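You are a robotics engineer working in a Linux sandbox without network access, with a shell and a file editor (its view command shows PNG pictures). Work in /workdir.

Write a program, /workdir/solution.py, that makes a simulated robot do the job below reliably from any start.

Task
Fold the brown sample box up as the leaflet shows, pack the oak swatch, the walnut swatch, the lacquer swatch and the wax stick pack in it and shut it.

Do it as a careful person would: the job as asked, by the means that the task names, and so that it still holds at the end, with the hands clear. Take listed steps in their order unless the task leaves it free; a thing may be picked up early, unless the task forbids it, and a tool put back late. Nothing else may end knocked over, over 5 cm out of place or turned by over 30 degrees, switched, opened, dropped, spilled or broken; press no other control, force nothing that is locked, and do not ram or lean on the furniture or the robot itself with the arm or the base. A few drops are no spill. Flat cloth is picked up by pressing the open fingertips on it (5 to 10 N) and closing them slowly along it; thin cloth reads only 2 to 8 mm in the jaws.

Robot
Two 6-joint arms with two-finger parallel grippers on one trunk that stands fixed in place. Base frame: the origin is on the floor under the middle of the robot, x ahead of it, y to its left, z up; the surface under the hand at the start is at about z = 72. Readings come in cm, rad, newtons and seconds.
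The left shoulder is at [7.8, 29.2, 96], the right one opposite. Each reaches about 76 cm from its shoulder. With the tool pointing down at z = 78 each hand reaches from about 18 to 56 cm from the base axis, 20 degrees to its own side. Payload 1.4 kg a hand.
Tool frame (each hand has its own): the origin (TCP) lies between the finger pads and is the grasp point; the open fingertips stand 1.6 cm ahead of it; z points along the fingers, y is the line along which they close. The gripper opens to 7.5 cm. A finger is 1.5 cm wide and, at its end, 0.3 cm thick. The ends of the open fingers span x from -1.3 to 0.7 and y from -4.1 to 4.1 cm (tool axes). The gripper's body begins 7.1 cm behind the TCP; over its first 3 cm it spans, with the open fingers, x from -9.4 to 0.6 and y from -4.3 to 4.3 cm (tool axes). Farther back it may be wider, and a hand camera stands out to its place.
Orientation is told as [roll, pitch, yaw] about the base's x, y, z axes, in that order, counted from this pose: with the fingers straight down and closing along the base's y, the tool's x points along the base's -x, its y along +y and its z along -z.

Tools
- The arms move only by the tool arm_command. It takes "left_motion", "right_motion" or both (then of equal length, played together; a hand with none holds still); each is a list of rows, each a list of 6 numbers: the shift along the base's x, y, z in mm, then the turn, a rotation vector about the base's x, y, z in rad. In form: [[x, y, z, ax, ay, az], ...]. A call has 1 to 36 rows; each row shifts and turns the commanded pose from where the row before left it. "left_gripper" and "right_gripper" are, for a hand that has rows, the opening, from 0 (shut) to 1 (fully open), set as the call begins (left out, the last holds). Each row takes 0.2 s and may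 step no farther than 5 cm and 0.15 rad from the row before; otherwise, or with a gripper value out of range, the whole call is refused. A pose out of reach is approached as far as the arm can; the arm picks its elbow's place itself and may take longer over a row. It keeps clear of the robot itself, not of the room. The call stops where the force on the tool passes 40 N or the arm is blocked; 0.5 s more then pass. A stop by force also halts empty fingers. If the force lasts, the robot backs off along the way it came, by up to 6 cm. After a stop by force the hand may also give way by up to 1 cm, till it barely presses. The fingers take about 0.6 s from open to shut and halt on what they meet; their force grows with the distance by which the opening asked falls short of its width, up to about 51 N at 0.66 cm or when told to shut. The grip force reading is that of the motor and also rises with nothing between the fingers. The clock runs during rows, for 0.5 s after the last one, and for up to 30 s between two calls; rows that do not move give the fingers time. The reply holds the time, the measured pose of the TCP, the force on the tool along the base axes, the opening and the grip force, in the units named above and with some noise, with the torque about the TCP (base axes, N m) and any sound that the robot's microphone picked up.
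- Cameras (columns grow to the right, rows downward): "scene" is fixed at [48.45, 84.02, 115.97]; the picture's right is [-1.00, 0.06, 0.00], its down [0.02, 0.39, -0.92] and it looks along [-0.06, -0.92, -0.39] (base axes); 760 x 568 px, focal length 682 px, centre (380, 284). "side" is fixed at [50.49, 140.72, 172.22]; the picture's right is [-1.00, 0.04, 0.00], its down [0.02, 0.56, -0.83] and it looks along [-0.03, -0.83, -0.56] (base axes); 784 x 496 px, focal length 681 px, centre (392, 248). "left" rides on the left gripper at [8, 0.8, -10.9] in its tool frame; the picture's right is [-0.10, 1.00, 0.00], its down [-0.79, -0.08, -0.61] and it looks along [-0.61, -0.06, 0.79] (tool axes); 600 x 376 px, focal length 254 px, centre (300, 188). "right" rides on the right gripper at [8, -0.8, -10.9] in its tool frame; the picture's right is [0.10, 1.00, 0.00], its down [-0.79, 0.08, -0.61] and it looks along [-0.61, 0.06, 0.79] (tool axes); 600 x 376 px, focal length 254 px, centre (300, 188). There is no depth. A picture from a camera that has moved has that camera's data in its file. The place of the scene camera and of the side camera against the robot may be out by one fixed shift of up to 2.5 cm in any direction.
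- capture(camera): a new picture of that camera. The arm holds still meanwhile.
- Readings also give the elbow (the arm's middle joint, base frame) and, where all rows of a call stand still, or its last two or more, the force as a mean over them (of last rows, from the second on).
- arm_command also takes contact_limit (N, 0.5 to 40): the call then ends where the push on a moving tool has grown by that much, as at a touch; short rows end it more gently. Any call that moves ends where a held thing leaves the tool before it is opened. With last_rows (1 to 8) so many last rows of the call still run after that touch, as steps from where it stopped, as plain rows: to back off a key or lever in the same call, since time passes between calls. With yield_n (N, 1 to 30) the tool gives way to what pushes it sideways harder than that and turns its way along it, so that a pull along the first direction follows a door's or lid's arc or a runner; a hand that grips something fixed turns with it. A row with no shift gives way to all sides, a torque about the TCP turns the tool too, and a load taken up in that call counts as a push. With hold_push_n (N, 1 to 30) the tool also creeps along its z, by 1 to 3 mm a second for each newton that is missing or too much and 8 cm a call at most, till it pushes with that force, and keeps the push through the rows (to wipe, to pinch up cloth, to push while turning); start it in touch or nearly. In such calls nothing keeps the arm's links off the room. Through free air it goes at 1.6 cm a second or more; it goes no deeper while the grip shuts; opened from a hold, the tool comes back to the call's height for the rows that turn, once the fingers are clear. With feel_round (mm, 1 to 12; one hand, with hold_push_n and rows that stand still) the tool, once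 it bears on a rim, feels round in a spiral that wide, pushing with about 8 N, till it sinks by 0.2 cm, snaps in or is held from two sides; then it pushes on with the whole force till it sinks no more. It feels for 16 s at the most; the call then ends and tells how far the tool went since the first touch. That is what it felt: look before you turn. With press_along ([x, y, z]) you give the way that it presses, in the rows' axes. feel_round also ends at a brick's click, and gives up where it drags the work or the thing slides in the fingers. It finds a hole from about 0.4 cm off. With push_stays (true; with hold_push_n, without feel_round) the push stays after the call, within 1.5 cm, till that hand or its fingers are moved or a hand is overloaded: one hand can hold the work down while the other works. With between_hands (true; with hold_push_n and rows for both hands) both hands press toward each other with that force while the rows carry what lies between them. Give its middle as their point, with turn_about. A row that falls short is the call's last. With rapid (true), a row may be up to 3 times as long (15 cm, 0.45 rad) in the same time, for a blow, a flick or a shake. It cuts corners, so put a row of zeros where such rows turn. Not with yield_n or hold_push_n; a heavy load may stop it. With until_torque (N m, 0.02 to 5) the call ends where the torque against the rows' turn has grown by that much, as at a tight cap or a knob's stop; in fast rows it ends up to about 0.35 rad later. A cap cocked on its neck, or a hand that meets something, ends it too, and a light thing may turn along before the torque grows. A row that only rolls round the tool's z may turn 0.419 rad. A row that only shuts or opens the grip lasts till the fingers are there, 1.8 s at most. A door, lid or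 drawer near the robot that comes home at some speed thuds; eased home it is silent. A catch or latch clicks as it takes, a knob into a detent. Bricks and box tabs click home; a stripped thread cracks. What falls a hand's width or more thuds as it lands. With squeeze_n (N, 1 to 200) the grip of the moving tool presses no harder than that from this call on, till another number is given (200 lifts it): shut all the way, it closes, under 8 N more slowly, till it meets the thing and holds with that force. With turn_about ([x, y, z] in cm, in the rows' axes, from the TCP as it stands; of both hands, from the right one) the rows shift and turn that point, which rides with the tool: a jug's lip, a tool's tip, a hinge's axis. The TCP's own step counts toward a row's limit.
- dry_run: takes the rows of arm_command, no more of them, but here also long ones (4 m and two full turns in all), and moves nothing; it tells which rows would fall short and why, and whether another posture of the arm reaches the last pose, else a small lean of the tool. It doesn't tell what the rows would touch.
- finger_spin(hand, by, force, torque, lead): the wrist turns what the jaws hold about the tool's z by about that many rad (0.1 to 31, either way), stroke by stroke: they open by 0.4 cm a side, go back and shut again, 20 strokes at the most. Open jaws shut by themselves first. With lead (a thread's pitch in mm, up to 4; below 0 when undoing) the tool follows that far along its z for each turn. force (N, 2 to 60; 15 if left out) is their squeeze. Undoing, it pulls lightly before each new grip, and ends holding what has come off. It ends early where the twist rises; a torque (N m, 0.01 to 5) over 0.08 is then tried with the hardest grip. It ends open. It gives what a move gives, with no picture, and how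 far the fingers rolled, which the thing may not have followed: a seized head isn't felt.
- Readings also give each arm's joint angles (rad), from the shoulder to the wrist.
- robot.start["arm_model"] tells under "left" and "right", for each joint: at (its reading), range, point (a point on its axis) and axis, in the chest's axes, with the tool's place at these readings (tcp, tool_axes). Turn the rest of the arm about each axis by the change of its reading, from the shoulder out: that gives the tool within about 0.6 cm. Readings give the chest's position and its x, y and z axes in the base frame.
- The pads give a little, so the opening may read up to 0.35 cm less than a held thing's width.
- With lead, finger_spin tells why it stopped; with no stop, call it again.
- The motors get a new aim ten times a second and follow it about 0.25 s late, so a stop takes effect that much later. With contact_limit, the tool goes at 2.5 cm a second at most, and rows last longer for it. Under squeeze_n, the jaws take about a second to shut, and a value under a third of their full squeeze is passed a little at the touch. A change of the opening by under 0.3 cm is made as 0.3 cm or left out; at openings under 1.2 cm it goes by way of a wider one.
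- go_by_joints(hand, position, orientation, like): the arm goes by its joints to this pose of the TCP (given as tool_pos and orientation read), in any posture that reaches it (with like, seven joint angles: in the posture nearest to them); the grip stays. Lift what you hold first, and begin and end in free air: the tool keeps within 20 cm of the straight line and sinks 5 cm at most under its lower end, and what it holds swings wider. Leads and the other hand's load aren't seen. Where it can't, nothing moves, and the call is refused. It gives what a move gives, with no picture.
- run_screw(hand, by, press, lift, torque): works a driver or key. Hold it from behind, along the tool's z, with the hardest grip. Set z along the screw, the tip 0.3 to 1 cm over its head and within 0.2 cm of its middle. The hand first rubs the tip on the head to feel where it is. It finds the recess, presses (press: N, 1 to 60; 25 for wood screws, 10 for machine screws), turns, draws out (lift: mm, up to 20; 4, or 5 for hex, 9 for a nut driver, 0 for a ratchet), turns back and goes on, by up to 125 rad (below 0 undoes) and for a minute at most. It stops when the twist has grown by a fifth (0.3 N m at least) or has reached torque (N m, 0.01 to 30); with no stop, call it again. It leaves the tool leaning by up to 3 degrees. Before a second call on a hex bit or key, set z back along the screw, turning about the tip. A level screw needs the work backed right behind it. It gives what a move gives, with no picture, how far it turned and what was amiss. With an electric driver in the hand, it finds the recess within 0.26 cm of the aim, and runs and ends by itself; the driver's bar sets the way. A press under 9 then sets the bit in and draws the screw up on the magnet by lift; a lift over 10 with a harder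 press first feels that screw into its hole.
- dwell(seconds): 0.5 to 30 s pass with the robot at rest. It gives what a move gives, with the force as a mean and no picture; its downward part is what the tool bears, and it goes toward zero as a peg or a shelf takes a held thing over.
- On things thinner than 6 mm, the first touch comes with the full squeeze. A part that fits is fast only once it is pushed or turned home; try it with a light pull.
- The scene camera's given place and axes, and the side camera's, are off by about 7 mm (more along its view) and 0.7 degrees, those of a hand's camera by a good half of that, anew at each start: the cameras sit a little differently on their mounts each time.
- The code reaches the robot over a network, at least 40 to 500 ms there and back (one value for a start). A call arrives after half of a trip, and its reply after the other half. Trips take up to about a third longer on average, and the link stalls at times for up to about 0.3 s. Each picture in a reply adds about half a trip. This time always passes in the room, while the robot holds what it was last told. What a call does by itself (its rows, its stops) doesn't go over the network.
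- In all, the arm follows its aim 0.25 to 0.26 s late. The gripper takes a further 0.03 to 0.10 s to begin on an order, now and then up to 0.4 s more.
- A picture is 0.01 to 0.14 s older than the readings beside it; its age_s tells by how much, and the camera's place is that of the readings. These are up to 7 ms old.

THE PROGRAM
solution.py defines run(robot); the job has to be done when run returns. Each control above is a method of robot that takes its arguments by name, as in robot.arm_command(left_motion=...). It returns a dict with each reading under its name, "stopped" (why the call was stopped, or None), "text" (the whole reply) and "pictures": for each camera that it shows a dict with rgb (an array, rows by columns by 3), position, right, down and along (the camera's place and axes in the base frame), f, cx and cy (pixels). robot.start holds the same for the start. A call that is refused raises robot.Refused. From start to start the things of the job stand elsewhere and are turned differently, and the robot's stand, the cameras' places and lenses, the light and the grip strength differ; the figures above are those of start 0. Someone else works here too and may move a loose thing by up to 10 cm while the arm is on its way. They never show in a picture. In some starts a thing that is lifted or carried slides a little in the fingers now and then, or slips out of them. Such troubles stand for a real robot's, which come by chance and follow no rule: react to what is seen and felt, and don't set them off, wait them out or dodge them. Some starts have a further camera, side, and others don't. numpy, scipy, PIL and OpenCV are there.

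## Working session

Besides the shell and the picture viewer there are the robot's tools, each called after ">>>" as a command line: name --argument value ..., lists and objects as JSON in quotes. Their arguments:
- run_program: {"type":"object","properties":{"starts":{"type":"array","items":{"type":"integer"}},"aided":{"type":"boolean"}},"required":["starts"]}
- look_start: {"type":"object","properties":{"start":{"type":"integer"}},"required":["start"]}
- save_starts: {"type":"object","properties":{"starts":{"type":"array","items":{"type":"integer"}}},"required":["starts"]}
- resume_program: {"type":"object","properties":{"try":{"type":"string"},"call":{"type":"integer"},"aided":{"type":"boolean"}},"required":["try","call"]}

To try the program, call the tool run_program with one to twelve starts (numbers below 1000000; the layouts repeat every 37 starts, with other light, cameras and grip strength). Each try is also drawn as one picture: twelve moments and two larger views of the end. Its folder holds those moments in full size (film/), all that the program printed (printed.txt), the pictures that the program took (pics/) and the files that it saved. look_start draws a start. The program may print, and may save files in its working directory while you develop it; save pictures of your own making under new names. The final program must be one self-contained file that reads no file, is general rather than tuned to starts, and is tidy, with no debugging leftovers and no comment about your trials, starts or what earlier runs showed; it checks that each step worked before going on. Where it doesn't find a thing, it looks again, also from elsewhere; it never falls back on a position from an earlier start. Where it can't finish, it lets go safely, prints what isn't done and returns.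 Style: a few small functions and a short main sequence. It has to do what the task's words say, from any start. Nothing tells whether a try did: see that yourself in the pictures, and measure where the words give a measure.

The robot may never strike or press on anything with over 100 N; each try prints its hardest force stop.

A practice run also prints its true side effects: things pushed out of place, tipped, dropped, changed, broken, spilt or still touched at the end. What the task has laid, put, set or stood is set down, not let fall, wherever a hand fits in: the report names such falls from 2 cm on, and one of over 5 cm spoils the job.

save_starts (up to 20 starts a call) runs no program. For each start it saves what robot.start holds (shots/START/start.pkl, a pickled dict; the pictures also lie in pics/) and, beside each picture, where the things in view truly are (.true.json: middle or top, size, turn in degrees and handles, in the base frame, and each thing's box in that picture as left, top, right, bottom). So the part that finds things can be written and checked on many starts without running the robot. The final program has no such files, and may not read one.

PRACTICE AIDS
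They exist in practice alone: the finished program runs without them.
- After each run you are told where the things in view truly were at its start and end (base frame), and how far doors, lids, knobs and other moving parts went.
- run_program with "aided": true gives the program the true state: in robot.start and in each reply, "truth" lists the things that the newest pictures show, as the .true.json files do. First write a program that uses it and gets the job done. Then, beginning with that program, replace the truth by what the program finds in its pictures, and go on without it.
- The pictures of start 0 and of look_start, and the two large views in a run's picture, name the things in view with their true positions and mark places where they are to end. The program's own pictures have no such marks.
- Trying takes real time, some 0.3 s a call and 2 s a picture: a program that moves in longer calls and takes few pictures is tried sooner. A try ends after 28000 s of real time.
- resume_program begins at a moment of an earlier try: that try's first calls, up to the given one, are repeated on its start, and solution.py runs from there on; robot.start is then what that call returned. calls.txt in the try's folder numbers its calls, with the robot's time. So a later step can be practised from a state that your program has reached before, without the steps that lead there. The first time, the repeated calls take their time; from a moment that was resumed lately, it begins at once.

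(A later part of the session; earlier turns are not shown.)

```bash
cd /workdir; cat src/c_view.py src/c_wfind.py
```

```text
# ---- Pictures ----

class View:
    """One picture with its camera; eye and axes are in whatever frame the caller sets."""

    def __init__(self, picture, hand=None):
        self.rgb, self.hand = np.asarray(picture["rgb"]), hand
        self.eye = vec(*picture["position"])
        u, _, v = np.linalg.svd(np.array([picture["right"], picture["down"], picture["along"]]).T)
        self.axes = u @ v
        self.f, self.centre = picture["f"], vec(picture["cx"], picture["cy"])
        colour = self.rgb.astype(np.float32)
        self.brown = cv2.GaussianBlur(colour[..., 0] - colour[..., 2], (0, 0), 0.6)
        red = cv2.GaussianBlur(np.log(colour[..., 0] + 15), (0, 0), 0.6)
        self.flutes = cv2.GaussianBlur(cv2.morphologyEx(red, cv2.MORPH_BLACKHAT, np.ones((7, 7))), (0, 0), 1.0)
        self.level = max(float(np.percentile(self.brown, 97)), 25.0)
        bright = colour.max(2)
        dark = (bright < 0.42 * np.percentile(bright, 90)) & (self.brown < 0.22 * self.level)
        thick = cv2.morphologyEx(dark.astype(np.uint8), cv2.MORPH_OPEN, np.ones((9, 9)))
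        self.masked = cv2.dilate(thick, np.ones((9, 9)))

    @cached_property
    def tints(self):
        """Each pixel's warmth, greenness and brightness (as logarithms) against the table, the coolest large surface."""
        red, green, blue = np.log(cv2.GaussianBlur(self.rgb.astype(np.float32), (0, 0), 0.8) + 8).transpose(2, 0, 1)
        tints = np.array([red - blue, green - (red + blue) / 2, (red + green + blue) / 3])
        lit = tints[2] > np.percentile(tints[2], 90) - 0.8
        counts = gaussian_filter1d(np.histogram(tints[0][lit], 200, (-1, 1))[0].astype(float), 1.5)
        first = np.argmax(counts > 0.2 * counts.max())
        table = lit & (np.abs(tints[0] + 1 - (first + np.argmax(counts[first:first + 8]) + 0.5) / 100) < 0.03)
        return tints - np.median(tints[:, table], 1)[:, None, None]

    @cached_property
    def shares(self):
        """How well each pixel fits the colour of the table, of the card and of each item."""
        warmth, green, shade = self.tints
        lit = ramp(shade, -1.25, -0.95)
        return {"table": ramp(np.abs(warmth), 0.08, 0.045) * lit, "card": ramp(warmth, 0.28, 0.42) * lit,
                "oak swatch": ramp(warmth, 0.15, 0.35) * ramp(shade, -0.55, -0.3),
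                "walnut swatch": ramp(warmth, 0.08, 0.2) * ramp(shade, -0.3, -0.55) * ramp(shade, -1.7, -1.35),
                "lacquer swatch": ramp(warmth, -0.1, -0.25),
                "wax stick pack": np.maximum(ramp(warmth, 0.02, 0.06) * ramp(warmth, 0.3, 0.2), ramp(green, 0.04, 0.1)) * ramp(shade, -0.9, -0.6)}

    @cached_property
    def card_or_table(self):
        return (self.shares["card"] - self.shares["table"]).astype(np.float32)

    def flat(self, image, points):
        """The image's values at these points; 0 where they are out of view."""
        return sample(image, self.pixels(points), 1) * ((points - self.eye) @ self.axes[:, 2] > 2)

    def pixels(self, points):
        local = (points - self.eye) @ self.axes
        return local[..., :2] / np.maximum(local[..., 2:], 0.5) * self.f + self.centre

    def rays(self, pixels):
        flat = (np.asarray(pixels, float) - self.centre) / self.f
        return np.concatenate([flat, np.ones_like(flat[..., :1])], -1) @ self.axes.T

    def on_plane(self, pixels, z):
        rays = self.rays(pixels)
        return self.eye + rays * ((z - self.eye[2]) / rays[..., 2])[..., None]

    def shift(self, step, about):
        turn = rot(step[3:])
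        self.eye, self.axes = about + turn @ (self.eye - about) + step[:3], turn @ self.axes

    def enter(self, origin, turn):
        """Change to the frame that has this origin and these axes in the present one."""
        self.eye, self.axes = (self.eye - origin) @ turn, turn.T @ self.axes
        return self


def sample(image, pixels, order=1, outside=0.0):
    return map_coordinates(image, [pixels[..., 1] - 0.5, pixels[..., 0] - 0.5], order=order, cval=outside)


def edge_profiles(view, angles, radius):
    """How strongly brown ends at each offset across each edge that the model predicts."""
    panel, points, along, across, fluted = visible_edges(angles, view.eye)
    at = view.pixels(points)
    tangent = unit(view.pixels(points + 0.05 * along) - at)
    normal = np.c_[tangent[:, 1], -tangent[:, 0]]
    normal *= np.sign(((view.pixels(points + 0.05 * across) - at) * normal).sum(1))[:, None]
    keep = (sample(view.masked, at, 0, 1) == 0) & ((points - view.eye) @ view.axes[:, 2] > 2)
    panel, points, at, normal, tangent, fluted = (each[keep] for each in (panel, points, at, normal, tangent, fluted))
    offsets = np.arange(-radius - 1, radius + 1.01, 0.5)
    line = at[:, None] + offsets[None, :, None] * normal[:, None]
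    values = sum(sample(view.brown, line + k * tangent[:, None]) for k in (-1.5, 0, 1.5)) / 3
    drop = (values[:, :-4] - values[:, 4:]) / view.level
    drop[fluted] = 0.8 * np.max([sample(view.flutes, line[fluted, 2:-2] + k * tangent[fluted, None]) for k in (-4, -2, 0, 2, 4)], 0) - 0.08
    drop *= sample(view.masked, line[:, 2:-2], 0, 1) == 0
    return panel, points, at, normal, offsets[2:-2], np.clip(drop, 0, None)


def match_edges(view, angles, radius):
    panel, points, at, normal, offsets, drop = edge_profiles(view, angles, radius)
    score = np.minimum(drop, 0.3 + 0.3 * drop) * (1 - 0.5 * (offsets / (radius + 0.5)) ** 2)
    best = score.argmax(1)
    near = np.abs(offsets[None] - offsets[best][:, None]) <= 1.0
    weights = near * drop ** 2 + 1e-9 * near
    return panel, points, at, normal, (weights * offsets).sum(1) / weights.sum(1), drop[np.arange(len(best)), best] > 0.1


def fit_view(view, angles, about, spread, free, radii, unsure=()):
    """Move the view (about a point) and the free hinges until the model's edges lie on the picture's.

    spread: how far the view may be off (three in cm, three in degrees); free: the same for hinges.
    The panels that hang on the unsure hinges are left out.
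    """
    prior = 1 / np.r_[spread[:3], np.radians(spread[3:]), np.radians(list(free.values()))] ** 2
    total = np.zeros(len(prior))
    for radius in radii:
        panel, points, at, normal, offset, found = match_edges(view, angles, radius)
        for name in unsure:
            found &= ~CARRIED[name][panel]
        if found.sum() < 8:
            break
        frames = panel_frames(angles)
        motions = [np.broadcast_to(-axis, points.shape) for axis in np.eye(3)]
        motions += [-np.cross(axis, points - about - total[:3]) for axis in np.eye(3)]
        for name in free:
            turn, shift = frames[name]
            _, point, out, _ = PANELS[name]
            motions.append(np.cross(turn @ vec(out[1], -out[0], 0), points - turn @ point - shift) * CARRIED[name][panel, None])
        jacobian = np.stack([((view.pixels(points + 1e-4 * m) - at) * normal).sum(1) * 1e4 for m in motions], 1)
        step, noise = np.zeros(len(prior)), max(radius / 4, 0.8)
        for scale in (3, 2, 1.5, 1, 1, 1):
            weight = found / (1 + ((offset - jacobian @ step) / (scale * noise)) ** 2) / (2 * noise) ** 2
            step = np.linalg.solve(jacobian.T @ (jacobian * weight[:, None]) + np.diag(prior),
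                                   jacobian.T @ (weight * offset) - prior * total)
        view.shift(step[:6], about + total[:3])
        for name, change in zip(free, step[6:]):
            angles[name] += np.degrees(change)
        total += step
    panel, _, _, _, offset, found = match_edges(view, angles, 4)
    good = found & (np.abs(offset) < 1.6)
    return {name: (int(good[panel == i].sum()), int((panel == i).sum())) for i, name in enumerate(NAMES)}


def card_mask(view, angles):
    """The pixels that the card covers."""
    mask = np.zeros(view.rgb.shape[:2], np.uint8)
    for name, (turn, shift) in panel_frames(angles).items():
        outline = np.c_[PANELS[name][3], np.full(len(PANELS[name][3]), CARD / 2)] @ turn.T + shift
        if ((outline - view.eye) @ view.axes[:, 2]).min() > 1:
            cv2.fillPoly(mask, [np.round(view.pixels(outline) - 0.5).astype(np.int32)], 1)
    return mask


def support(view, angles, radius):
    """How well a picture bears out these hinge angles, by the card's edges and by what it covers."""
    edges = np.minimum(edge_profiles(view, angles, radius)[-1].max(1, initial=0), 0.3) / 0.3 - 0.3
    covered = cv2.sumElems(card_mask(view, angles) * view.card_or_table)[0]
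    return edges.sum() + 0.6 * covered * (max(view.eye[2], 15) / view.f) ** 2


def surprise(change, doubt):
    return 3 * np.log1p((change / doubt) ** 2)


def scan_hinge(views, angles, name, doubt):
    """Set a hinge to the angle that the pictures bear out best; one far from the expected angle needs good proof."""
    def score(angle):
        return sum(support(view, {**angles, name: angle}, 3 if len(views) == 1 else 1.5) for view in views) - surprise(angle - angles[name], doubt)

    low, high = -45 if "ear" in name else -3, 183 if name == "inner" else 122
    tried = [angles[name] + step for step in range(-180, 181, 5) if abs(step) <= 15 + 3 * doubt and (low < angles[name] + step < high or not step)]
    angles[name] = max(max(tried, key=score) + vec(0, -3, -1.5, 1.5, 3), key=score)


def finger_tips(pictures):
    """Pixels of the two open fingertips, from pictures with different backgrounds."""
    bright = np.max([np.asarray(p["rgb"]).max(2) for p in pictures], 0).astype(np.float32)
    tips = []
    for column, lean in ((230, -1), (370, 1)):
        patch = cv2.resize(bright[130:220, column - 45:column + 45], None, fx=4, fy=4, interpolation=cv2.INTER_LINEAR)
        seed = (330, 180 + lean * 60)
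        finger = np.median(patch[seed[0] - 10:seed[0] + 10, seed[1] - 10:seed[1] + 10])
        dark = (patch < 0.55 * finger + 0.45 * np.percentile(patch[:200], 50)).astype(np.uint8)
        _, labels = cv2.connectedComponents(cv2.morphologyEx(dark, cv2.MORPH_OPEN, cv2.getStructuringElement(cv2.MORPH_ELLIPSE, (15, 15))))
        rows, columns = np.nonzero(labels == labels[seed])
        top = rows.min()
        tips.append((column - 45 + (columns[rows < top + 10].mean() + 0.5) / 4, 130 + top / 4))
    return np.array(tips)


def camera_mount(pictures, tool):
    """The hand camera's place and axes in the tool frame, set so that it sees the fingertips where they are."""
    view = View(pictures[0])
    view.eye, view.axes = (view.eye - tool[0]) @ tool[1], tool[1].T @ view.axes
    rays = unit(view.rays(finger_tips(pictures)))
    across = [np.eye(3) - np.outer(ray, ray) for ray in rays]
    tips = [vec(0.5, -3.97, TIP), vec(0.5, 3.97, TIP)]
    eye = np.linalg.solve(sum(across), sum(a @ tip for a, tip in zip(across, tips)))
    return (eye if np.linalg.norm(eye - view.eye) < 1.8 else view.eye), view.axes


# ---- Finding things on the table; the views' frame has its z = 0 on the table ----

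ITEMS = {"oak swatch": (4.5, 5.5, 1.9), "walnut swatch": (4.5, 5.5, 1.9), "lacquer swatch": (4.5, 5.5, 1.9),
         "wax stick pack": (4.0, 5.6, 1.8)}
CORNERS = np.array(list(product((-0.5, 0.5), (-0.5, 0.5), (0, 1))))


def plane(middle, reach, step, z=0.0):
    """A square grid of points round a place."""
    ticks = np.arange(-int(reach / step), int(reach / step) + 1) * step
    return np.stack(np.meshgrid(ticks + middle[0], ticks + middle[1], [z], indexing="ij"), -1)[:, :, 0]


def disc(radius):
    return (np.linalg.norm(plane((0, 0), radius, 1), axis=2) <= radius).astype(np.uint8)


def card_stencil(points, eye):
    """What the card covers of the table, on a 1 cm grid, as seen from the eye."""
    shadow = eye + (points - eye) * (eye[2] / np.maximum(eye[2] - points[:, 2], 5))[:, None]
    cells = np.clip(np.round(shadow[:, :2]).astype(int) + 40, 0, 80)
    stencil = np.zeros((81, 81), np.uint8)
    stencil[cells[:, 0], cells[:, 1]] = 1
    return cv2.morphologyEx(stencil, cv2.MORPH_CLOSE, np.ones((2, 2)), anchor=(0, 0))


def search_box(views, angles, reach, yaws):
    """The places and headings, the best first, at which the card covers what is brown and leaves the table free."""
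    grid, points, found = plane((0, 0), reach + 40, 1), card_points(angles), []
    evidence = [view.flat(view.card_or_table, grid).astype(np.float32) for view in views]
    for yaw in yaws:
        score = 0
        for view, seen in zip(views, evidence):
            stencil = card_stencil(points @ turn_z(yaw).T, view.eye)
            score = score + cv2.matchTemplate(seen, (2.0 * stencil - cv2.dilate(stencil, disc(3))).astype(np.float32), cv2.TM_CCORR)
        found.append((score.max(), vec(*np.unravel_index(score.argmax(), score.shape), reach) - reach, yaw))
    return [way[1:] for way in sorted(found, key=lambda way: -way[0])]


def fitted_share(counts):
    good, total = np.sum(list(counts.values()), 0)
    return good / (total + 10)


def register(view, angles, reach, swing, unsure=()):
    """Search round the view's frame for the box, and move the view into the box's true frame."""
    spot, yaw = search_box([view], angles, reach, np.arange(-swing, swing + 1, 4))[0]
    view.enter(spot, turn_z(yaw))
    return fit_view(view, angles, np.zeros(3), vec(2, 2, 1.5, 3, 3, 4), {}, (16, 10, 6, 4, 3), unsure)


def item_signs(view, name, grid):
    """How clearly, at each point of a 0.5 cm grid, a patch of the item's colour stands free on the table."""
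    def mean(image, kernel):
        return cv2.filter2D(view.flat(image, grid).astype(np.float32), -1, kernel / kernel.sum())

    signs = mean(view.shares[name], disc(4)) * mean(view.shares["table"], disc(11) - np.pad(disc(8), 3))
    return signs * (0.3 + 0.7 * ramp(mean(ramp(view.tints[1], 0.05, 0.12), disc(7)), 0, 0.04)) if "wax" in name else signs


def item_outline(view, name, spot, yaw):
    return cv2.convexHull(view.pixels(CORNERS * ITEMS[name] @ turn_z(yaw).T + spot).astype(np.float32))[:, 0]


def fit_item(view, name, spot, hidden, rise=0.6):
    """The item's foot and heading that best fill its patch in the picture, and how well they do."""
    box = view.pixels(CORNERS * vec(11, 11, 2) + spot)
    (left, top), (right, bottom) = np.clip([box.min(0), box.max(0) + 2], 0, view.rgb.shape[1::-1]).astype(int)
    if min(right - left, bottom - top) < 8:
        return spot, 0, 0
    window = np.s_[top:bottom, left:right]
    warmth, green, shade = (tint[window] for tint in view.tints)
    table = np.abs(warmth) < 0.05
    warmth, glare = warmth - np.median(np.r_[0, warmth[table]]), ramp(shade - np.median(np.r_[0, shade[table]]), 0.04, 0.16)
    if "wax" in name:
        own = np.maximum(ramp(warmth, 0.01, 0.07) * ramp(warmth, 0.4, 0.3), ramp(green, 0.04, 0.1))
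    elif "lacquer" in name:
        own = np.maximum(ramp(warmth, -0.05, -0.33), 0.65 * glare * ramp(warmth, 0.04, 0.01))
    else:
        own = np.maximum(ramp(warmth, 0.05, 0.33), ramp(shade, -0.5, -0.9) * ("walnut" in name))
    scale = view.f / np.linalg.norm(spot - view.eye)
    own = cv2.morphologyEx((own * ~hidden[window]).astype(np.float32), cv2.MORPH_CLOSE, disc(int(0.5 * scale)))
    gain = (2 * own - 1) * ~hidden[window]
    rows, columns = np.mgrid[window] + 0.5

    def cover(pose):
        outline = item_outline(view, name, pose[:3], 20 * pose[3])
        along = unit(np.roll(outline, -1, 0) - outline)
        depth = np.min([(rows - y) * dx - (columns - x) * dy for (x, y), (dx, dy) in zip(outline, along)], 0)
        return ramp(depth, -1, 1)

    def cost(pose):
        return -(cover(pose) * gain).sum() / scale ** 2 + 0.5 * (pose[2] / rise) ** 2

    starts = sorted((vec(*spot, yaw / 20) for yaw in range(0, 180, 15)), key=cost)
    other = min((start for start in starts if abs(wrap(20 * (start[3] - starts[0][3]), 180)) > 50), key=cost)
    best = min((minimize(cost, start, method="Nelder-Mead", options=dict(initial_simplex=start + np.r_[np.zeros((1, 4)), 0.5 * np.eye(4)], xatol=0.02, fatol=0.02))
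                for start in (starts[0], other)), key=lambda result: result.fun)
    return best.x[:3], 20 * best.x[3], (cover(best.x) * gain).sum() / cv2.contourArea(item_outline(view, name, best.x[:3], 20 * best.x[3]))


def robot_parts(view):
    """The pixels of the black parts that reach into the picture from below."""
    _, labels = cv2.connectedComponents((view.tints[2] < -1.05).astype(np.uint8))
    return cv2.dilate(np.isin(labels, labels[-1][labels[-1] > 0]).astype(np.uint8), disc(3))


def hidden_parts(view, angles):
    """The pixels in which the card or the robot's black parts stand."""
    return cv2.dilate(card_mask(view, angles), disc(3)) | robot_parts(view) > 0


def find_item(views, angles, name, middle, reach, rise=0.15):
    """The item's foot and heading, from the view that shows it best; None if none does."""
    grid = plane(middle, reach, 0.5, 1.5)
    signs = np.array([item_signs(view, name, grid) for view in views])
    total = sum(cv2.dilate(sign, disc(2)) + 0.3 * sign for sign in signs) - 0.004 * np.linalg.norm(grid - middle, axis=2)
    best, found = np.unravel_index(total.argmax(), total.shape), []
    for view, sign in zip(views, signs):
        sign = sign * (np.linalg.norm(grid - grid[best], axis=2) < 2)
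        if sign.max() > 0.3:
            spot, yaw, fill = fit_item(view, name, grid[np.unravel_index(sign.argmax(), sign.shape)] * vec(1, 1, 0), hidden_parts(view, angles), rise)
            if fill > 0.25:
                found.append((sign.max() * fill * (view.f / np.linalg.norm(spot - view.eye)) ** 0.3, spot, yaw))
    return max(found, key=lambda way: way[0])[1:] if found else None


def find_box(views, angles, reach, yaws, unsure=()):
    """The box's place and heading in the views' frame, and those views that show it, moved into the box's frame."""
    ways, found = search_box(views, angles, reach, yaws), []
    for spot, yaw in [ways[0]] + [way for way in ways if abs(wrap(way[1] - ways[0][1])) > 90][:1]:
        moved = [copy(view).enter(spot, turn_z(yaw)) for view in views]
        shares = np.array([fitted_share(register(view, angles, 5, 8, unsure)) for view in moved])
        found.append((shares.sum(), [(old, new) for old, new, share in zip(views, moved, shares) if share > max(0.4, shares.max() - 0.35)], yaw))
    _, pairs, yaw = max(found, key=lambda way: way[0])
    if not pairs:
        raise Failed("the box was not found")
    yaw += np.median([wrap(bearing(old.axes @ new.axes[0]) - yaw) for old, new in pairs])
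    return np.median([old.eye - turn_z(yaw) @ new.eye for old, new in pairs], 0) * vec(1, 1, 0), yaw, [new for _, new in pairs]


class Table:
    """A map, in the base frame, of where the table top is free and where something stands on it."""
    GRID = plane((45, 0), 75, 1)

    def __init__(self):
        self.free = self.clear = self.room = self.heights = self.fixed = np.zeros(self.GRID.shape[:2])

    def measure(self, views, origin, turn, covered):
        """Make the map from views in the box's frame; the table counts as free under the covered points."""
        grid = (self.GRID - origin * vec(1, 1, 0)) @ turn
        votes = 0
        for view in views:
            shown = view.flat(1.0 - robot_parts(view), grid) > 0.9
            votes = votes + shown * (ramp(view.flat(view.shares["table"], grid), 0.3, 0.7) - 0.4)
        seen = cv2.morphologyEx((votes > 0.05).astype(np.uint8), cv2.MORPH_OPEN, disc(1))
        cells = self.cells(covered @ turn.T + origin)
        seen = cv2.morphologyEx(seen | cv2.dilate(self.marked(cells), disc(1)), cv2.MORPH_CLOSE, disc(2))
        labels = cv2.connectedComponents(seen)[1]
        seen = labels == labels[self.cells(origin)]
        taken = ~seen & (np.cumsum(seen, 0) > 12)
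        self.free = distance_transform_edt(seen)
        self.clear = distance_transform_edt(~taken) - distance_transform_edt(taken)
        self.fixed = np.clip(6 * (1.5 - self.clear), 0, 28)

    def lay_out(self, spots):
        """Enter the items that lie at these spots."""
        apart = np.min([np.linalg.norm((self.GRID - spot)[..., :2], axis=2) for spot in [*spots, -999 * X]], 0)
        self.heights, self.room = np.maximum(self.fixed, 2.8 * (apart < 4.2)), np.minimum(self.clear, apart - 5.5)

    @contextmanager
    def ignoring_items(self):
        heights, self.heights = self.heights, self.fixed
        try:
            yield
        finally:
            self.heights = heights

    def meets(self, points):
        """Which of these points lie in something that stands on the table."""
        heights = self.heights[self.cells(points)]
        return (heights > 0) & (points[..., 2] < TABLE + heights)

    def cells(self, points):
        cells = np.clip(np.round(points[..., :2] - self.GRID[0, 0, :2]).astype(int), 0, len(self.GRID) - 1)
        return cells[..., 0], cells[..., 1]

    def marked(self, cells):
        marks = np.zeros(self.GRID.shape[:2], np.uint8)
        marks[cells] = 1
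        return marks


def fit_hinges(view, angles, tip, spread, doubts, vague):
    """Fit a view without the vague hinges, then seek those that it shows, then fit all together."""
    counts = fit_view(view, angles, tip, spread, {}, (24, 16, 10, 6, 4), vague)
    for name in vague:
        good, total = counts[name]
        if doubts[name] > 5 or good < 0.7 * total - 2:
            scan_hinge([view], angles, name, doubts[name])
    return fit_view(view, angles, tip, spread / 2, {name: min(doubts[name], 6) for name in doubts}, (8, 6, 4, 3))


def fit_close(view, angles, tip, slid, doubts):
    """Fit a hand camera's view and the hinges in doubt to the box, in up to three ways.

    Returns the best fit's view and angles, and how many of each panel's edge points it found.
    """
    spread, fits = vec(0.5 + slid, 0.5 + slid, 0.5, 2, 2, 3 + 2 * slid), []
    for least, reach in ((5, 0), (0, 0), (0, 6)):
        moved, found = copy(view), dict(angles)
        if reach:
            spot, yaw = search_box([view], angles, reach, range(-12, 13, 4))[0]
            moved.enter(spot, turn_z(yaw))
        counts = fit_hinges(moved, found, tip, spread, doubts, [name for name in HINGES if doubts.get(name, 0) > least])
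        cost = surprise(np.linalg.norm(moved.eye - view.eye), 0.7 + slid) + sum(surprise(found[name] - angles[name], doubts[name]) for name in doubts)
        fits.append((support(moved, found, 1) - cost, moved, found, counts))
        if fitted_share(counts) > 0.8:
            break
    return max(fits, key=lambda fit: fit[0])[1:]
```

```bash
cd /workdir; cat src/d_kin.py src/e_cell.py src/e_survey.py
```

```text
# ---- The arms' shape and kinematics; tips and axes may be single poses or arrays of them ----

JOINTS = [0, 1, 3, 4, 5, 6]
STIFFNESS = vec(80, 80, 80, 10, 10, 10)
FINGER = np.array([(0, 0.6, 0.25), (1.6, 1.3, 0.5), (3, 2.5, 0.8), (4.7, 4, 1.5), (6.5, 7.3, 2.4), (8, 9.4, 2.55),
                   (10.5, 9.4, 2.55)])


@lru_cache(200)
def hand_points(width):
    """Points on the outside of the hand, in the tool's axes from the middle between the fingertips."""
    points = [(x, side * (width / 2 + thickness), -behind) for behind, flare, thickness in FINGER
              for x in np.linspace(-flare, 0.6, 2 + int(behind / 2)) for side in (1, -1)]
    points += [(x, y, z) for x in (-9.4, -4.4, 0.6) for y in (-4.3, 0, 4.3) for z in (-8.7, -11.7)]
    points += [2.8 * heading(turn) + vec(-4.45, 0, z) for turn in range(0, 360, 60) for z in (-14, -18, -22)]
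    points += [(x, y, z) for x in (4, 7.8, 10.3) for y in (-1.8, 1.8) for z in (-12.3, -15)]
    return np.array(points)


def hand_meets(pose, width, points, margin=0.3):
    """Whether the hand, short of its very tips, meets the table or any of the points."""
    own = hand_points(width)
    if (own[own[:, 2] < -2] @ pose[1][2]).min() + pose[0][2] < margin:
        return True
    x, y, z = ((points - pose[0]) @ pose[1]).T
    y, behind = np.abs(y), -z
    flare, thickness = (np.interp(behind, FINGER[:, 0], FINGER[:, i]) + margin for i in (1, 2))
    finger = (np.abs(behind - 5.5) < 5.5) & (x > -flare) & (x < 0.6 + margin) & (y > width / 2 - margin) & (y < width / 2 + thickness)
    palm = (np.abs(behind - 10.2) < 1.5 + margin) & (np.abs(x + 4.4) < 5 + margin) & (y < 4.3 + margin)
    wrist = (np.abs(behind - 20) < 9) & (np.hypot(x + 4.45, y) < 3 + margin)
    camera = (np.abs(behind - 13.6) < 1.4 + margin) & (np.abs(x - 5) < 5.3 + margin) & (y < 1.8 + margin)
    return (finger | palm | wrist | camera).any()


def gap(balls, others):
    """The least distance between two sets of balls (rows of x, y, z, radius)."""
    return (cdist(balls[:, :3], others[:, :3]) - balls[:, 3:] - others[:, 3]).min()


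def trunk_gap(tip, axes, width):
    """How far the hand stays from the place, round the trunk's crossbar, that the arms refuse to enter."""
    x, z = (axes[..., i, :] @ hand_points(width).T + tip[..., i, None] for i in (0, 2))
    return np.maximum(x - 16.3, np.abs(z - 84) - 5.1).min(-1)


class Kinematics:
    least_bend = 0.55

    def __init__(self, start, hand):
        model, chest = start["arm_model"][hand], vec(*start["chest position"])
        self.zero = np.array(model["at"])[JOINTS]
        self.limits = np.array(model["range"])[JOINTS]
        self.points = np.array(model["point"])[JOINTS] + chest
        self.axes = unit(np.array(model["axis"])[JOINTS])
        self.tool = np.array(model["tool_axes"]).T
        self.tip = vec(*model["tcp"]) + chest + TIP * self.tool[:, 2]
        tip, axes, _, points = self.forward(np.zeros(6))
        wrist = vec(points[5, 0], *points[4, 1:])
        self.wrist = (wrist - tip) @ axes
        self.links = np.diff([*points[:4], wrist], axis=0)[:, ::2]
        self.mirror = vec(1, np.sign(self.axes[0, 2]), 1)

    def forward(self, joints):
        """The fingertip's place, the tool's axes, the Jacobian there, and points on the joints."""
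        turn, shift, points, axes = np.eye(3), np.zeros(3), [], []
        for point, axis, change in zip(self.points, self.axes, joints - self.zero):
            points.append(turn @ point + shift)
            axes.append(turn @ axis)
            own = rot(axis * change)
            turn, shift = turn @ own, shift + turn @ (point - own @ point)
        tip, points, axes = turn @ self.tip + shift, np.array(points), np.array(axes)
        return tip, turn @ self.tool, np.r_[np.cross(axes, tip - points).T, axes.T], points

    def inverse(self, tip, axes):
        shoulder, upper, fore, last = self.links
        wrist = (tip + axes @ self.wrist - self.points[0]) * self.mirror
        swing = np.arctan2(wrist[..., 1], wrist[..., 0])
        cos, sin = np.cos(swing), np.sin(swing)
        (x0, x1, x2), (z0, z1, z2) = ((cos * v[..., 0] + sin * v[..., 1], cos * v[..., 1] - sin * v[..., 0], v[..., 2])
                                      for v in (axes[..., 0] * self.mirror, axes[..., 2] * self.mirror))
        pitch, bend = np.arctan2(-z0, -z2) + np.pi, np.arccos(np.clip(z1, -1, 1))
        ahead, up = np.sin(pitch), np.cos(pitch)
        roll = np.arctan2(x1 * np.sin(bend) - z1 * (x0 * ahead + x2 * up), x0 * up - x2 * ahead)
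        out = np.hypot(wrist[..., 0], wrist[..., 1]) - shoulder[0] - last[1] * ahead
        high = wrist[..., 2] - shoulder[1] - last[1] * up
        a, b = upper[1], np.hypot(*fore)
        knee = np.arccos(np.clip((out ** 2 + high ** 2 - a ** 2 - b ** 2) / (2 * a * b), -1, 1))
        lift = np.arctan2(out, high) - np.arctan2(b * np.sin(knee), a + b * np.cos(knee))
        elbow = knee - np.arctan2(*fore)
        return np.stack([swing, lift, elbow, pitch - lift - elbow, bend, roll], -1)

    def spare(self, tip, axes, width):
        """How far (rad) a pose lies within the joints' ranges; below 0 if it is out of reach."""
        joints, (low, high) = self.inverse(tip, axes), self.limits.T
        return np.min([np.minimum(joints - low, high - joints).min(-1), (joints[..., 2] - self.least_bend) / 4,
                       trunk_gap(tip, axes, width) / 15], 0)

    def shape(self, tip, axes, width):
        """Balls that cover the hand, the wrist and the forearm."""
        _, _, jacobian, points = self.forward(self.inverse(tip, axes))
        hand = hand_points(width) @ axes.T + tip
        links = [*np.linspace(points[2], points[3], 7), points[4], points[4] - 2.5 * jacobian[3:, 4]]
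        return np.r_[np.c_[hand, np.zeros(len(hand))], np.c_[links, np.full(len(links), 3.7)]]

    def pushing(self, tip, axes, force, lever=(0, 0, 0)):
        """The pose to command so that the soft joints push with this force (N), or as much of it as they bear."""
        joints = self.inverse(tip, axes)
        at, turned, jacobian, _ = self.forward(joints)
        torque = (jacobian[:3].T @ force + jacobian[3:].T @ np.cross(lever, force)) / 100
        pushed, bent, _, _ = self.forward(joints + torque / STIFFNESS)
        excess = max(np.linalg.norm(pushed - at) / 11, np.linalg.norm(rotvec(bent @ turned.T)) / 0.34, 1)
        pushed, bent, _, _ = self.forward(joints + torque / STIFFNESS / excess)
        return tip + pushed - at, bent @ turned.T @ axes


# ---- The robot; poses are (fingertip, tool axes) in the box frame, whose z is 0 on the table ----

def stacked(path):
    return np.array([pose[0] for pose in path]), np.array([pose[1] for pose in path])


class Hand:
    def __init__(self, cell, name):
        self.cell, self.name = cell, name
        self.arm = Kinematics(cell.reply, name)
        self.offset, self.twist, self.lead = np.zeros(3), np.eye(3), np.zeros(3)
        self.command = self.read()
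        tip, axes = self.command
        self.mount = camera_mount([cell.reply["pictures"][name]], (tip - TIP * axes[:, 2], axes))

    def reading(self, key):
        return np.array(self.cell.reply[f"{self.name}_{key}"])

    @property
    def width(self):
        return float(self.reading("gripper_width"))

    @property
    def force(self):
        return self.reading("contact_force") @ self.cell.turn

    def read(self):
        axes = Rotation.from_euler("xyz", self.reading("orientation")).as_matrix() @ DOWN
        return self.reading("tool_pos") + TIP * axes[:, 2], axes

    def to_box(self, pose):
        return (pose[0] + self.offset - self.cell.origin) @ self.cell.turn, self.cell.turn.T @ self.twist @ pose[1]

    def to_base(self, pose):
        return pose[0] @ self.cell.turn.T + self.cell.origin - self.offset, self.twist.T @ self.cell.turn @ pose[1]

    @property
    def pose(self):
        return self.to_box(self.read())

    @property
    def aim(self):
        tip, axes = self.to_box(self.command)
        return tip - self.lead, axes

    def finger(self, toward):
        """Where the inner edge of the fingertip on that side is."""
        tip, axes = self.pose
        return tip + axes[:, 1] * np.sign(axes[:, 1] @ toward) * self.width / 2

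    def toward_shoulder(self, spot):
        return unit(((self.arm.points[0] - self.cell.origin) @ self.cell.turn - spot) * vec(1, 1, 0))

    def obstructed(self, tips, axes, width):
        """At which of these poses (base frame) the hand meets something that stands on the table."""
        points = tips[:, None] + hand_points(width) @ axes.transpose(0, 2, 1) + self.offset
        return self.cell.table.meets(points).any(1) & (tips[:, 2] + self.offset[2] > TABLE - 0.5)

    def follows(self, path, width=7.5):
        """How many of these poses, from the first on, the arm can take with a little to spare."""
        tips, axes = self.to_base(stacked(path))
        count = int(np.cumprod(self.arm.spare(tips, axes, width + 0.6) > self.cell.margin).sum())
        return count and int(np.cumprod(~self.obstructed(tips[:count], axes[:count], width)).sum())

    def reaches(self, path, width=7.5):
        return self.follows(path, width) == len(path)

    def room(self, path, width):
        """The room that the arm takes along these poses."""
        return np.concatenate([self.arm.shape(*self.to_base(pose), width) for pose in path])

    def pushing(self, pose, force, lever=(0, 0, 0)):
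        turn = self.cell.turn
        return self.to_box(self.arm.pushing(*self.to_base(pose), turn @ force, turn @ vec(*lever)))

    def rows(self, path, step, turn):
        """For each pose, the rows that lead to it."""
        rows, (tip, axes) = [], self.command
        for pose in path:
            new_tip, new_axes = self.to_base((pose[0] + self.lead, pose[1]))
            shift = new_tip - tip - TIP * (new_axes[:, 2] - axes[:, 2])
            spin = rotvec(new_axes @ axes.T)
            count = int(max(1, np.ceil(np.linalg.norm(shift) / step), np.ceil(np.linalg.norm(spin) / turn)))
            rows.append([np.r_[10 * shift, spin] / count] * count)
            tip, axes = new_tip, new_axes
        return rows

    def follow(self, rows):
        tip, axes = self.command
        for row in rows:
            turned = rot(row[3:]) @ axes
            tip, axes = tip + row[:3] / 10 + TIP * (turned[:, 2] - axes[:, 2]), turned
        self.command = tip, axes

    def move(self, path, width=None, **options):
        self.cell.move({self: path}, {} if width is None else {self: width}, **options)

    def trim(self, within=0.15, most=1.5, weights=1):
        """Bring the hand to where it is aimed, by leading the soft joints."""
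        pose = self.aim
        for _ in range(4):
            miss = (pose[0] - self.pose[0]) * weights
            if np.linalg.norm(miss) < within:
                break
            self.lead = np.clip(self.lead + miss, -most, most)
            self.move([pose])
        note("  trim", self.cell.robot.n, self.lead, (pose[0] - self.pose[0]), np.degrees(rotvec(pose[1] @ self.pose[1].T)).round(1))  # dev

    def feel_table(self):
        """Correct the hand's height while a fingertip rests on the table."""
        tip, axes = self.pose
        note("  felt", (hand_points(round(self.width, 1)) @ axes[2]).min() + tip[2], self.force)  # dev
        self.offset = self.offset - np.clip((hand_points(round(self.width, 1)) @ axes[2]).min() + tip[2], -1, 1) * Z

    def arc(self, start, goal, rise):
        """Poses (base frame) that lead evenly in the joints from one pose to another, rising on the way."""
        low, high = self.arm.limits.T
        corners = [np.clip(self.arm.inverse(tip + lift * Z, axes), low + 0.06 * (lift > 0), high - 0.06 * (lift > 0))
                   for (tip, axes), lift in ((start, 0), (start, rise), (goal, rise), (goal, 0))]
        return [self.arm.forward(joints)[:2] for a, b in zip(corners, corners[1:])
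                for joints in np.linspace(a, b, int(np.ceil(np.abs(b - a).max() / 0.1 - 0.01)) + 1)[1:]] + [goal]

    def hazards(self, path, width, card, other, load):
        """At how many of these poses (base frame) the arm comes too near to anything."""
        tips, axes = stacked(path)
        count = self.obstructed(tips, axes, width).sum() + (trunk_gap(tips, axes, width) < 0).sum()
        for pose in path:
            tip, own = self.to_box(pose)
            count += hand_meets((tip + own[:, 2], own), width, card, 1.0) or tip[2] < 3
            count += gap(self.arm.shape(*pose, width), other) < 2.5
            count += load and ((np.linalg.norm((card - tip)[:, :2], axis=1) < 4.5) & (card[:, 2] > tip[2] - 1.8)).any()
        return count

    def travel(self, pose, width=None, load=False, tries=3):
        """Go through free air to a pose."""
        cell, wide = self.cell, round(max(self.width, width or 0), 1)
        if self.arm.spare(*self.to_base(pose), self.width if width is None else width) < -0.02:
            raise Failed(f"the {self.name} hand cannot reach {np.round(pose[0])}")
        other = cell.other(self)
        card, other = card_points(cell.angles), other.arm.shape(*other.read(), round(other.width, 1))
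        path = min((self.arc(self.command, self.to_base(pose), rise) for rise in (0, 4, 9, 15, 22)),
                   key=lambda path: 100 * self.hazards(path, wide, card, other, load) + len(path))
        note("  hazards", self.name, self.hazards(path, wide, card, other, load)) if self.hazards(path, wide, card, other, load) else 0  # dev
        self.lead = np.zeros(3)
        try:
            self.move([self.to_box(pose) for pose in path], width, step=2.5 if load else 4.5, turn=0.1 if load else 0.145, carrying=load)
        except FellShort:
            if tries == 1:
                raise
            self.travel(pose, width, load, tries - 1)
        tip, axes = self.read()
        if np.linalg.norm(tip - self.command[0]) > 2.5 or np.linalg.norm(rotvec(axes @ self.command[1].T)) > 0.12:
            note("resync", self.name, tip - self.command[0])  # dev
            self.command = tip, axes

    def back_off(self, distance, width=None):
        """Draw the fingers back along themselves, without any push."""
        tip, axes = self.pose
        with suppress(Failed):
            self.move([(tip, axes), (tip - distance * axes[:, 2], axes)], width)

    def park(self):
        tip = vec(27, 33 if self.name == "left" else -33, 98)
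        if np.linalg.norm(self.command[0] - tip) > 3:
            self.travel(self.to_box((tip, DOWN)))

    def view(self):
        """A picture of the hand's camera, placed in the box frame."""
        view = View(self.cell.robot.capture(camera=self.name)["pictures"][self.name], self)
        tip, axes = self.pose
        view.eye, view.axes, view.reading = tip + axes @ (self.mount[0] - TIP * Z), axes @ self.mount[1], self.read()
        return view

    def seen_pose(self, view):
        axes = view.axes @ self.mount[1].T
        return view.eye - axes @ (self.mount[0] - TIP * Z), axes

    def errors(self, view):
        """The offset and the twist of the arm's readings, from a view that was fitted to the box."""
        tip, axes = self.seen_pose(view)
        return self.cell.in_base(tip) - view.reading[0], self.cell.turn @ axes @ view.reading[1].T

    def look(self, slid=0.0, **unsure):
        """Measure where the hand is against the box, and the hinges named (each with how unsure it is, in degrees).

        slid tells how far (cm) the box may have slid.
        """
        cell, view, (tip, axes), angles = self.cell, self.view(), self.pose, dict(self.cell.angles)
        before = dict(cell.angles), view.eye, view.axes  # dev
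        share = fit_close(view, angles, tip, slid, unsure)
        if share < (0.3 if cell.just_surveyed else 0.55):
            looked(self, view, before, slid, unsure, share)  # dev
            raise Lost("the box is not where it should be")
        cell.angles, cell.just_surveyed = angles, False
        (seen, seen_axes), blame = self.seen_pose(view), slid ** 2 / (slid ** 2 + 0.3 ** 2)
        anchor = cell.origin + cell.turn @ tip
        cell.turn = cell.turn @ rot(-blame * rotvec(seen_axes @ axes.T)[2] * Z)
        cell.origin = anchor - cell.turn @ (tip + blame * (seen - tip) * vec(1, 1, 0))
        self.offset, self.twist = self.errors(view)
        drift = 0.1 * (cell.left.offset + cell.right.offset) * vec(1, 1, 0)
        cell.origin, cell.left.offset, cell.right.offset = cell.origin - drift, cell.left.offset - drift, cell.right.offset - drift
        looked(self, view, before, slid, unsure, share)  # dev


class Cell:
    def __init__(self, robot):
        self.robot, self.reply = robot, robot.start
        self.origin, self.turn = vec(40, 0, TABLE), np.eye(3)
        self.angles, self.margin, self.clicks = dict.fromkeys(HINGES, 0.0), 0.04, 0
        self.table, self.items, self.packed, self.just_surveyed = Table(), {}, {}, False
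        self.stations = list(STATIONS)
        self.left, self.right = Hand(self, "left"), Hand(self, "right")

    @property
    def yaw(self):
        return np.degrees(np.arctan2(self.turn[1, 0], self.turn[0, 0]))

    def hear(self, reply):
        self.reply = reply
        self.clicks += reply["text"].count("click")

    def wait(self, seconds):
        self.hear(self.robot.dwell(seconds=seconds))

    def in_base(self, points):
        return points @ self.turn.T + self.origin

    def supported(self, spot, margin):
        """Whether the table reaches this far round a spot of the box frame."""
        return self.table.free[self.table.cells(self.in_base(spot))] >= margin

    def room_round(self, points):
        """How far these points of the box frame stay from all else on the table."""
        return self.table.room[self.table.cells(self.in_base(points))].min()

    def item(self, name):
        """Where an item lies on the table, in the box frame."""
        spot, yaw = self.items[name]
        return (spot - self.origin) @ self.turn, yaw - self.yaw

    def note_item(self, name, place):
        """Note where an item lies on the table (box frame), or with None that it does not."""
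        self.items.pop(name, None)
        if place:
            self.items[name] = self.in_base(place[0] * vec(1, 1, 0)), place[1] + self.yaw
        self.table.lay_out([spot for spot, _ in self.items.values()])

    def other(self, hand):
        return self.left if hand is self.right else self.right

    @contextmanager
    def supposing(self, spot, yaw):
        """Plan for a while as if the box lay there, with more to spare."""
        here = self.origin, self.turn, self.margin
        self.origin, self.turn, self.margin = vec(*spot, TABLE), turn_z(yaw), 0.1
        try:
            yield
        finally:
            self.origin, self.turn, self.margin = here

    @contextmanager
    def stretching(self, bend):
        """Let the elbows straighten up to this bend for a while."""
        self.left.arm.least_bend = self.right.arm.least_bend = bend
        try:
            yield
        finally:
            self.left.arm.least_bend = self.right.arm.least_bend = Kinematics.least_bend

    def play(self, rows, count, options):
        """Run the hands' rows. Returns None, or else the row at which they stopped and why."""
        for start in range(0, count, 36):
            part = {hand: (own + [np.zeros(6)] * count)[start:min(start + 36, count)] for hand, own in rows.items()}
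            self.hear(self.robot.arm_command(**{hand.name + "_motion": [row.tolist() for row in own]
                                                for hand, own in part.items()}, **options))
            why = self.reply["stopped"]
            for hand in (self.left, self.right):
                hand.follow(part.get(hand, ()))
                if why or hand.name + " hand out of reach" in self.reply["text"]:
                    hand.command = hand.read()
            if why or "out of reach" in self.reply["text"]:
                row = re.search(r"row (\d+)", why or "")
                return start + (int(row[1]) if row else count), why or "a pose was out of reach"

    def move(self, paths, widths, step=2.5, turn=0.12, settle=0, carrying=False, **options):
        """Move the hands through their poses; the widths are in cm. Unless carrying, card may leave the fingers."""
        options.update({hand.name + "_gripper": min(max(width / 7.5, 0), 1) for hand, width in widths.items()})
        idle = {hand: [hand.aim] for hand in (self.left, self.right) if hand not in paths}
        for _ in range(5):
            legs = {hand: hand.rows(path, step, turn) for hand, path in paths.items()}
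            rows = {hand: sum(own, []) for hand, own in legs.items()}
            stop = self.play(rows, max(map(len, rows.values())) + settle, options)
            if not stop:
                return
            if carrying or "left the tool" not in stop[1]:
                break
            paths = {**idle, **{hand: path[min(np.searchsorted(np.cumsum([*map(len, legs[hand])]), stop[0]), len(path) - 1):]
                                for hand, path in paths.items()}}
        raise (Slipped if "left the tool" in stop[1] else FellShort if re.search("out of reach|blocked", stop[1]) else Failed)(stop[1])
# ---- Looking over the whole table ----

LOOKOUTS = {"right": ((31, -30, 145), (32, -16, 200)), "left": ((31, 28, 190), (33, 12, 165))}


def overview(cell, rounds):
    """Pictures from high up, with each hand at its lookouts, and of the fixed camera; all in the box frame."""
    views = []
    for k in rounds:
        for hand in (cell.left, cell.right):
            x, y, turn = LOOKOUTS[hand.name][k]
            hand.travel(hand.to_box((vec(x, y, TABLE + 30), tool_axes(leaning(heading(turn), 8), heading(turn)))), 7.5)
        views += [cell.left.view(), cell.right.view()]
    return views + [View(cell.robot.capture(camera="scene")["pictures"]["scene"]).enter(cell.origin, cell.turn)]


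def locate_box(cell, views, reach, swing, unsure=()):
    """Find the box within this reach and turn of where it was. Returns the views that show it, fitted to it."""
    spot, yaw, views = find_box(views, cell.angles, reach, np.arange(-swing, swing, 5), unsure)
    cell.origin, cell.turn, cell.just_surveyed = cell.in_base(spot), cell.turn @ turn_z(yaw), True
    for name in unsure:
        scan_hinge(views, cell.angles, name, 35)
    for view in views:
        fit_view(view, cell.angles, np.zeros(3), vec(1, 1, 1, 1, 1, 1), {}, (4, 3))
    note("located", cell.robot.n, len(views), cell.origin[:2], cell.yaw, box_error(cell), angs(cell.angles))  # dev
    return views


def locate_items(cell, views):
    for name in ITEMS:
        if name not in cell.packed:
            cell.note_item(name, find_item(views, cell.angles, name, np.zeros(3), 65))
    note("items", *[f"{name[:3]} {fmt(spot[:2].round(1))}" for name, (spot, _) in cell.items.items()])  # dev


def survey(cell):
    """Find the box and the items, and map the table round them."""
    views = locate_box(cell, overview(cell, (0, 1)), 45, 180)
    for view in views:
        if view.hand:
            view.hand.twist = view.hand.errors(view)[1]
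    locate_items(cell, views)
    covered = [card_points(cell.angles)] + [plane(cell.item(name)[0], 3, 0.7).reshape(-1, 3) for name in cell.items]
    cell.table.measure(views, cell.origin, cell.turn, np.concatenate(covered))
    cell.note_item(None, None)


def let_go_safely(cell):
    """Open both hands and draw them back from whatever they touch."""
    for hand in (cell.left, cell.right):
        if hand.pose[0][2] < 22:
            with suppress(Failed):
                hand.move([hand.pose], min(hand.width + 2.5, 7.5), step=1.5, settle=2, squeeze_n=200)
            hand.back_off(6)


def recover(cell, *unsure):
    """After a mishap: let go, and find the box, these hinges and the items anew."""
    let_go_safely(cell)
    locate_items(cell, locate_box(cell, overview(cell, (0, 1)), 20, 50, unsure))


def persist(cell, step, *args, unsure=(), tries=4):
    """Do a step; after a mishap look anew and do it again."""
    for left in reversed(range(tries)):
        try:
            return step(cell, *args)
        except Failed as reason:
            note("!!! FAILED", cell.robot.n, step.__name__, *map(str, args), str(reason))  # dev
            if not left:
                raise
            recover(cell, *unsure)
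```

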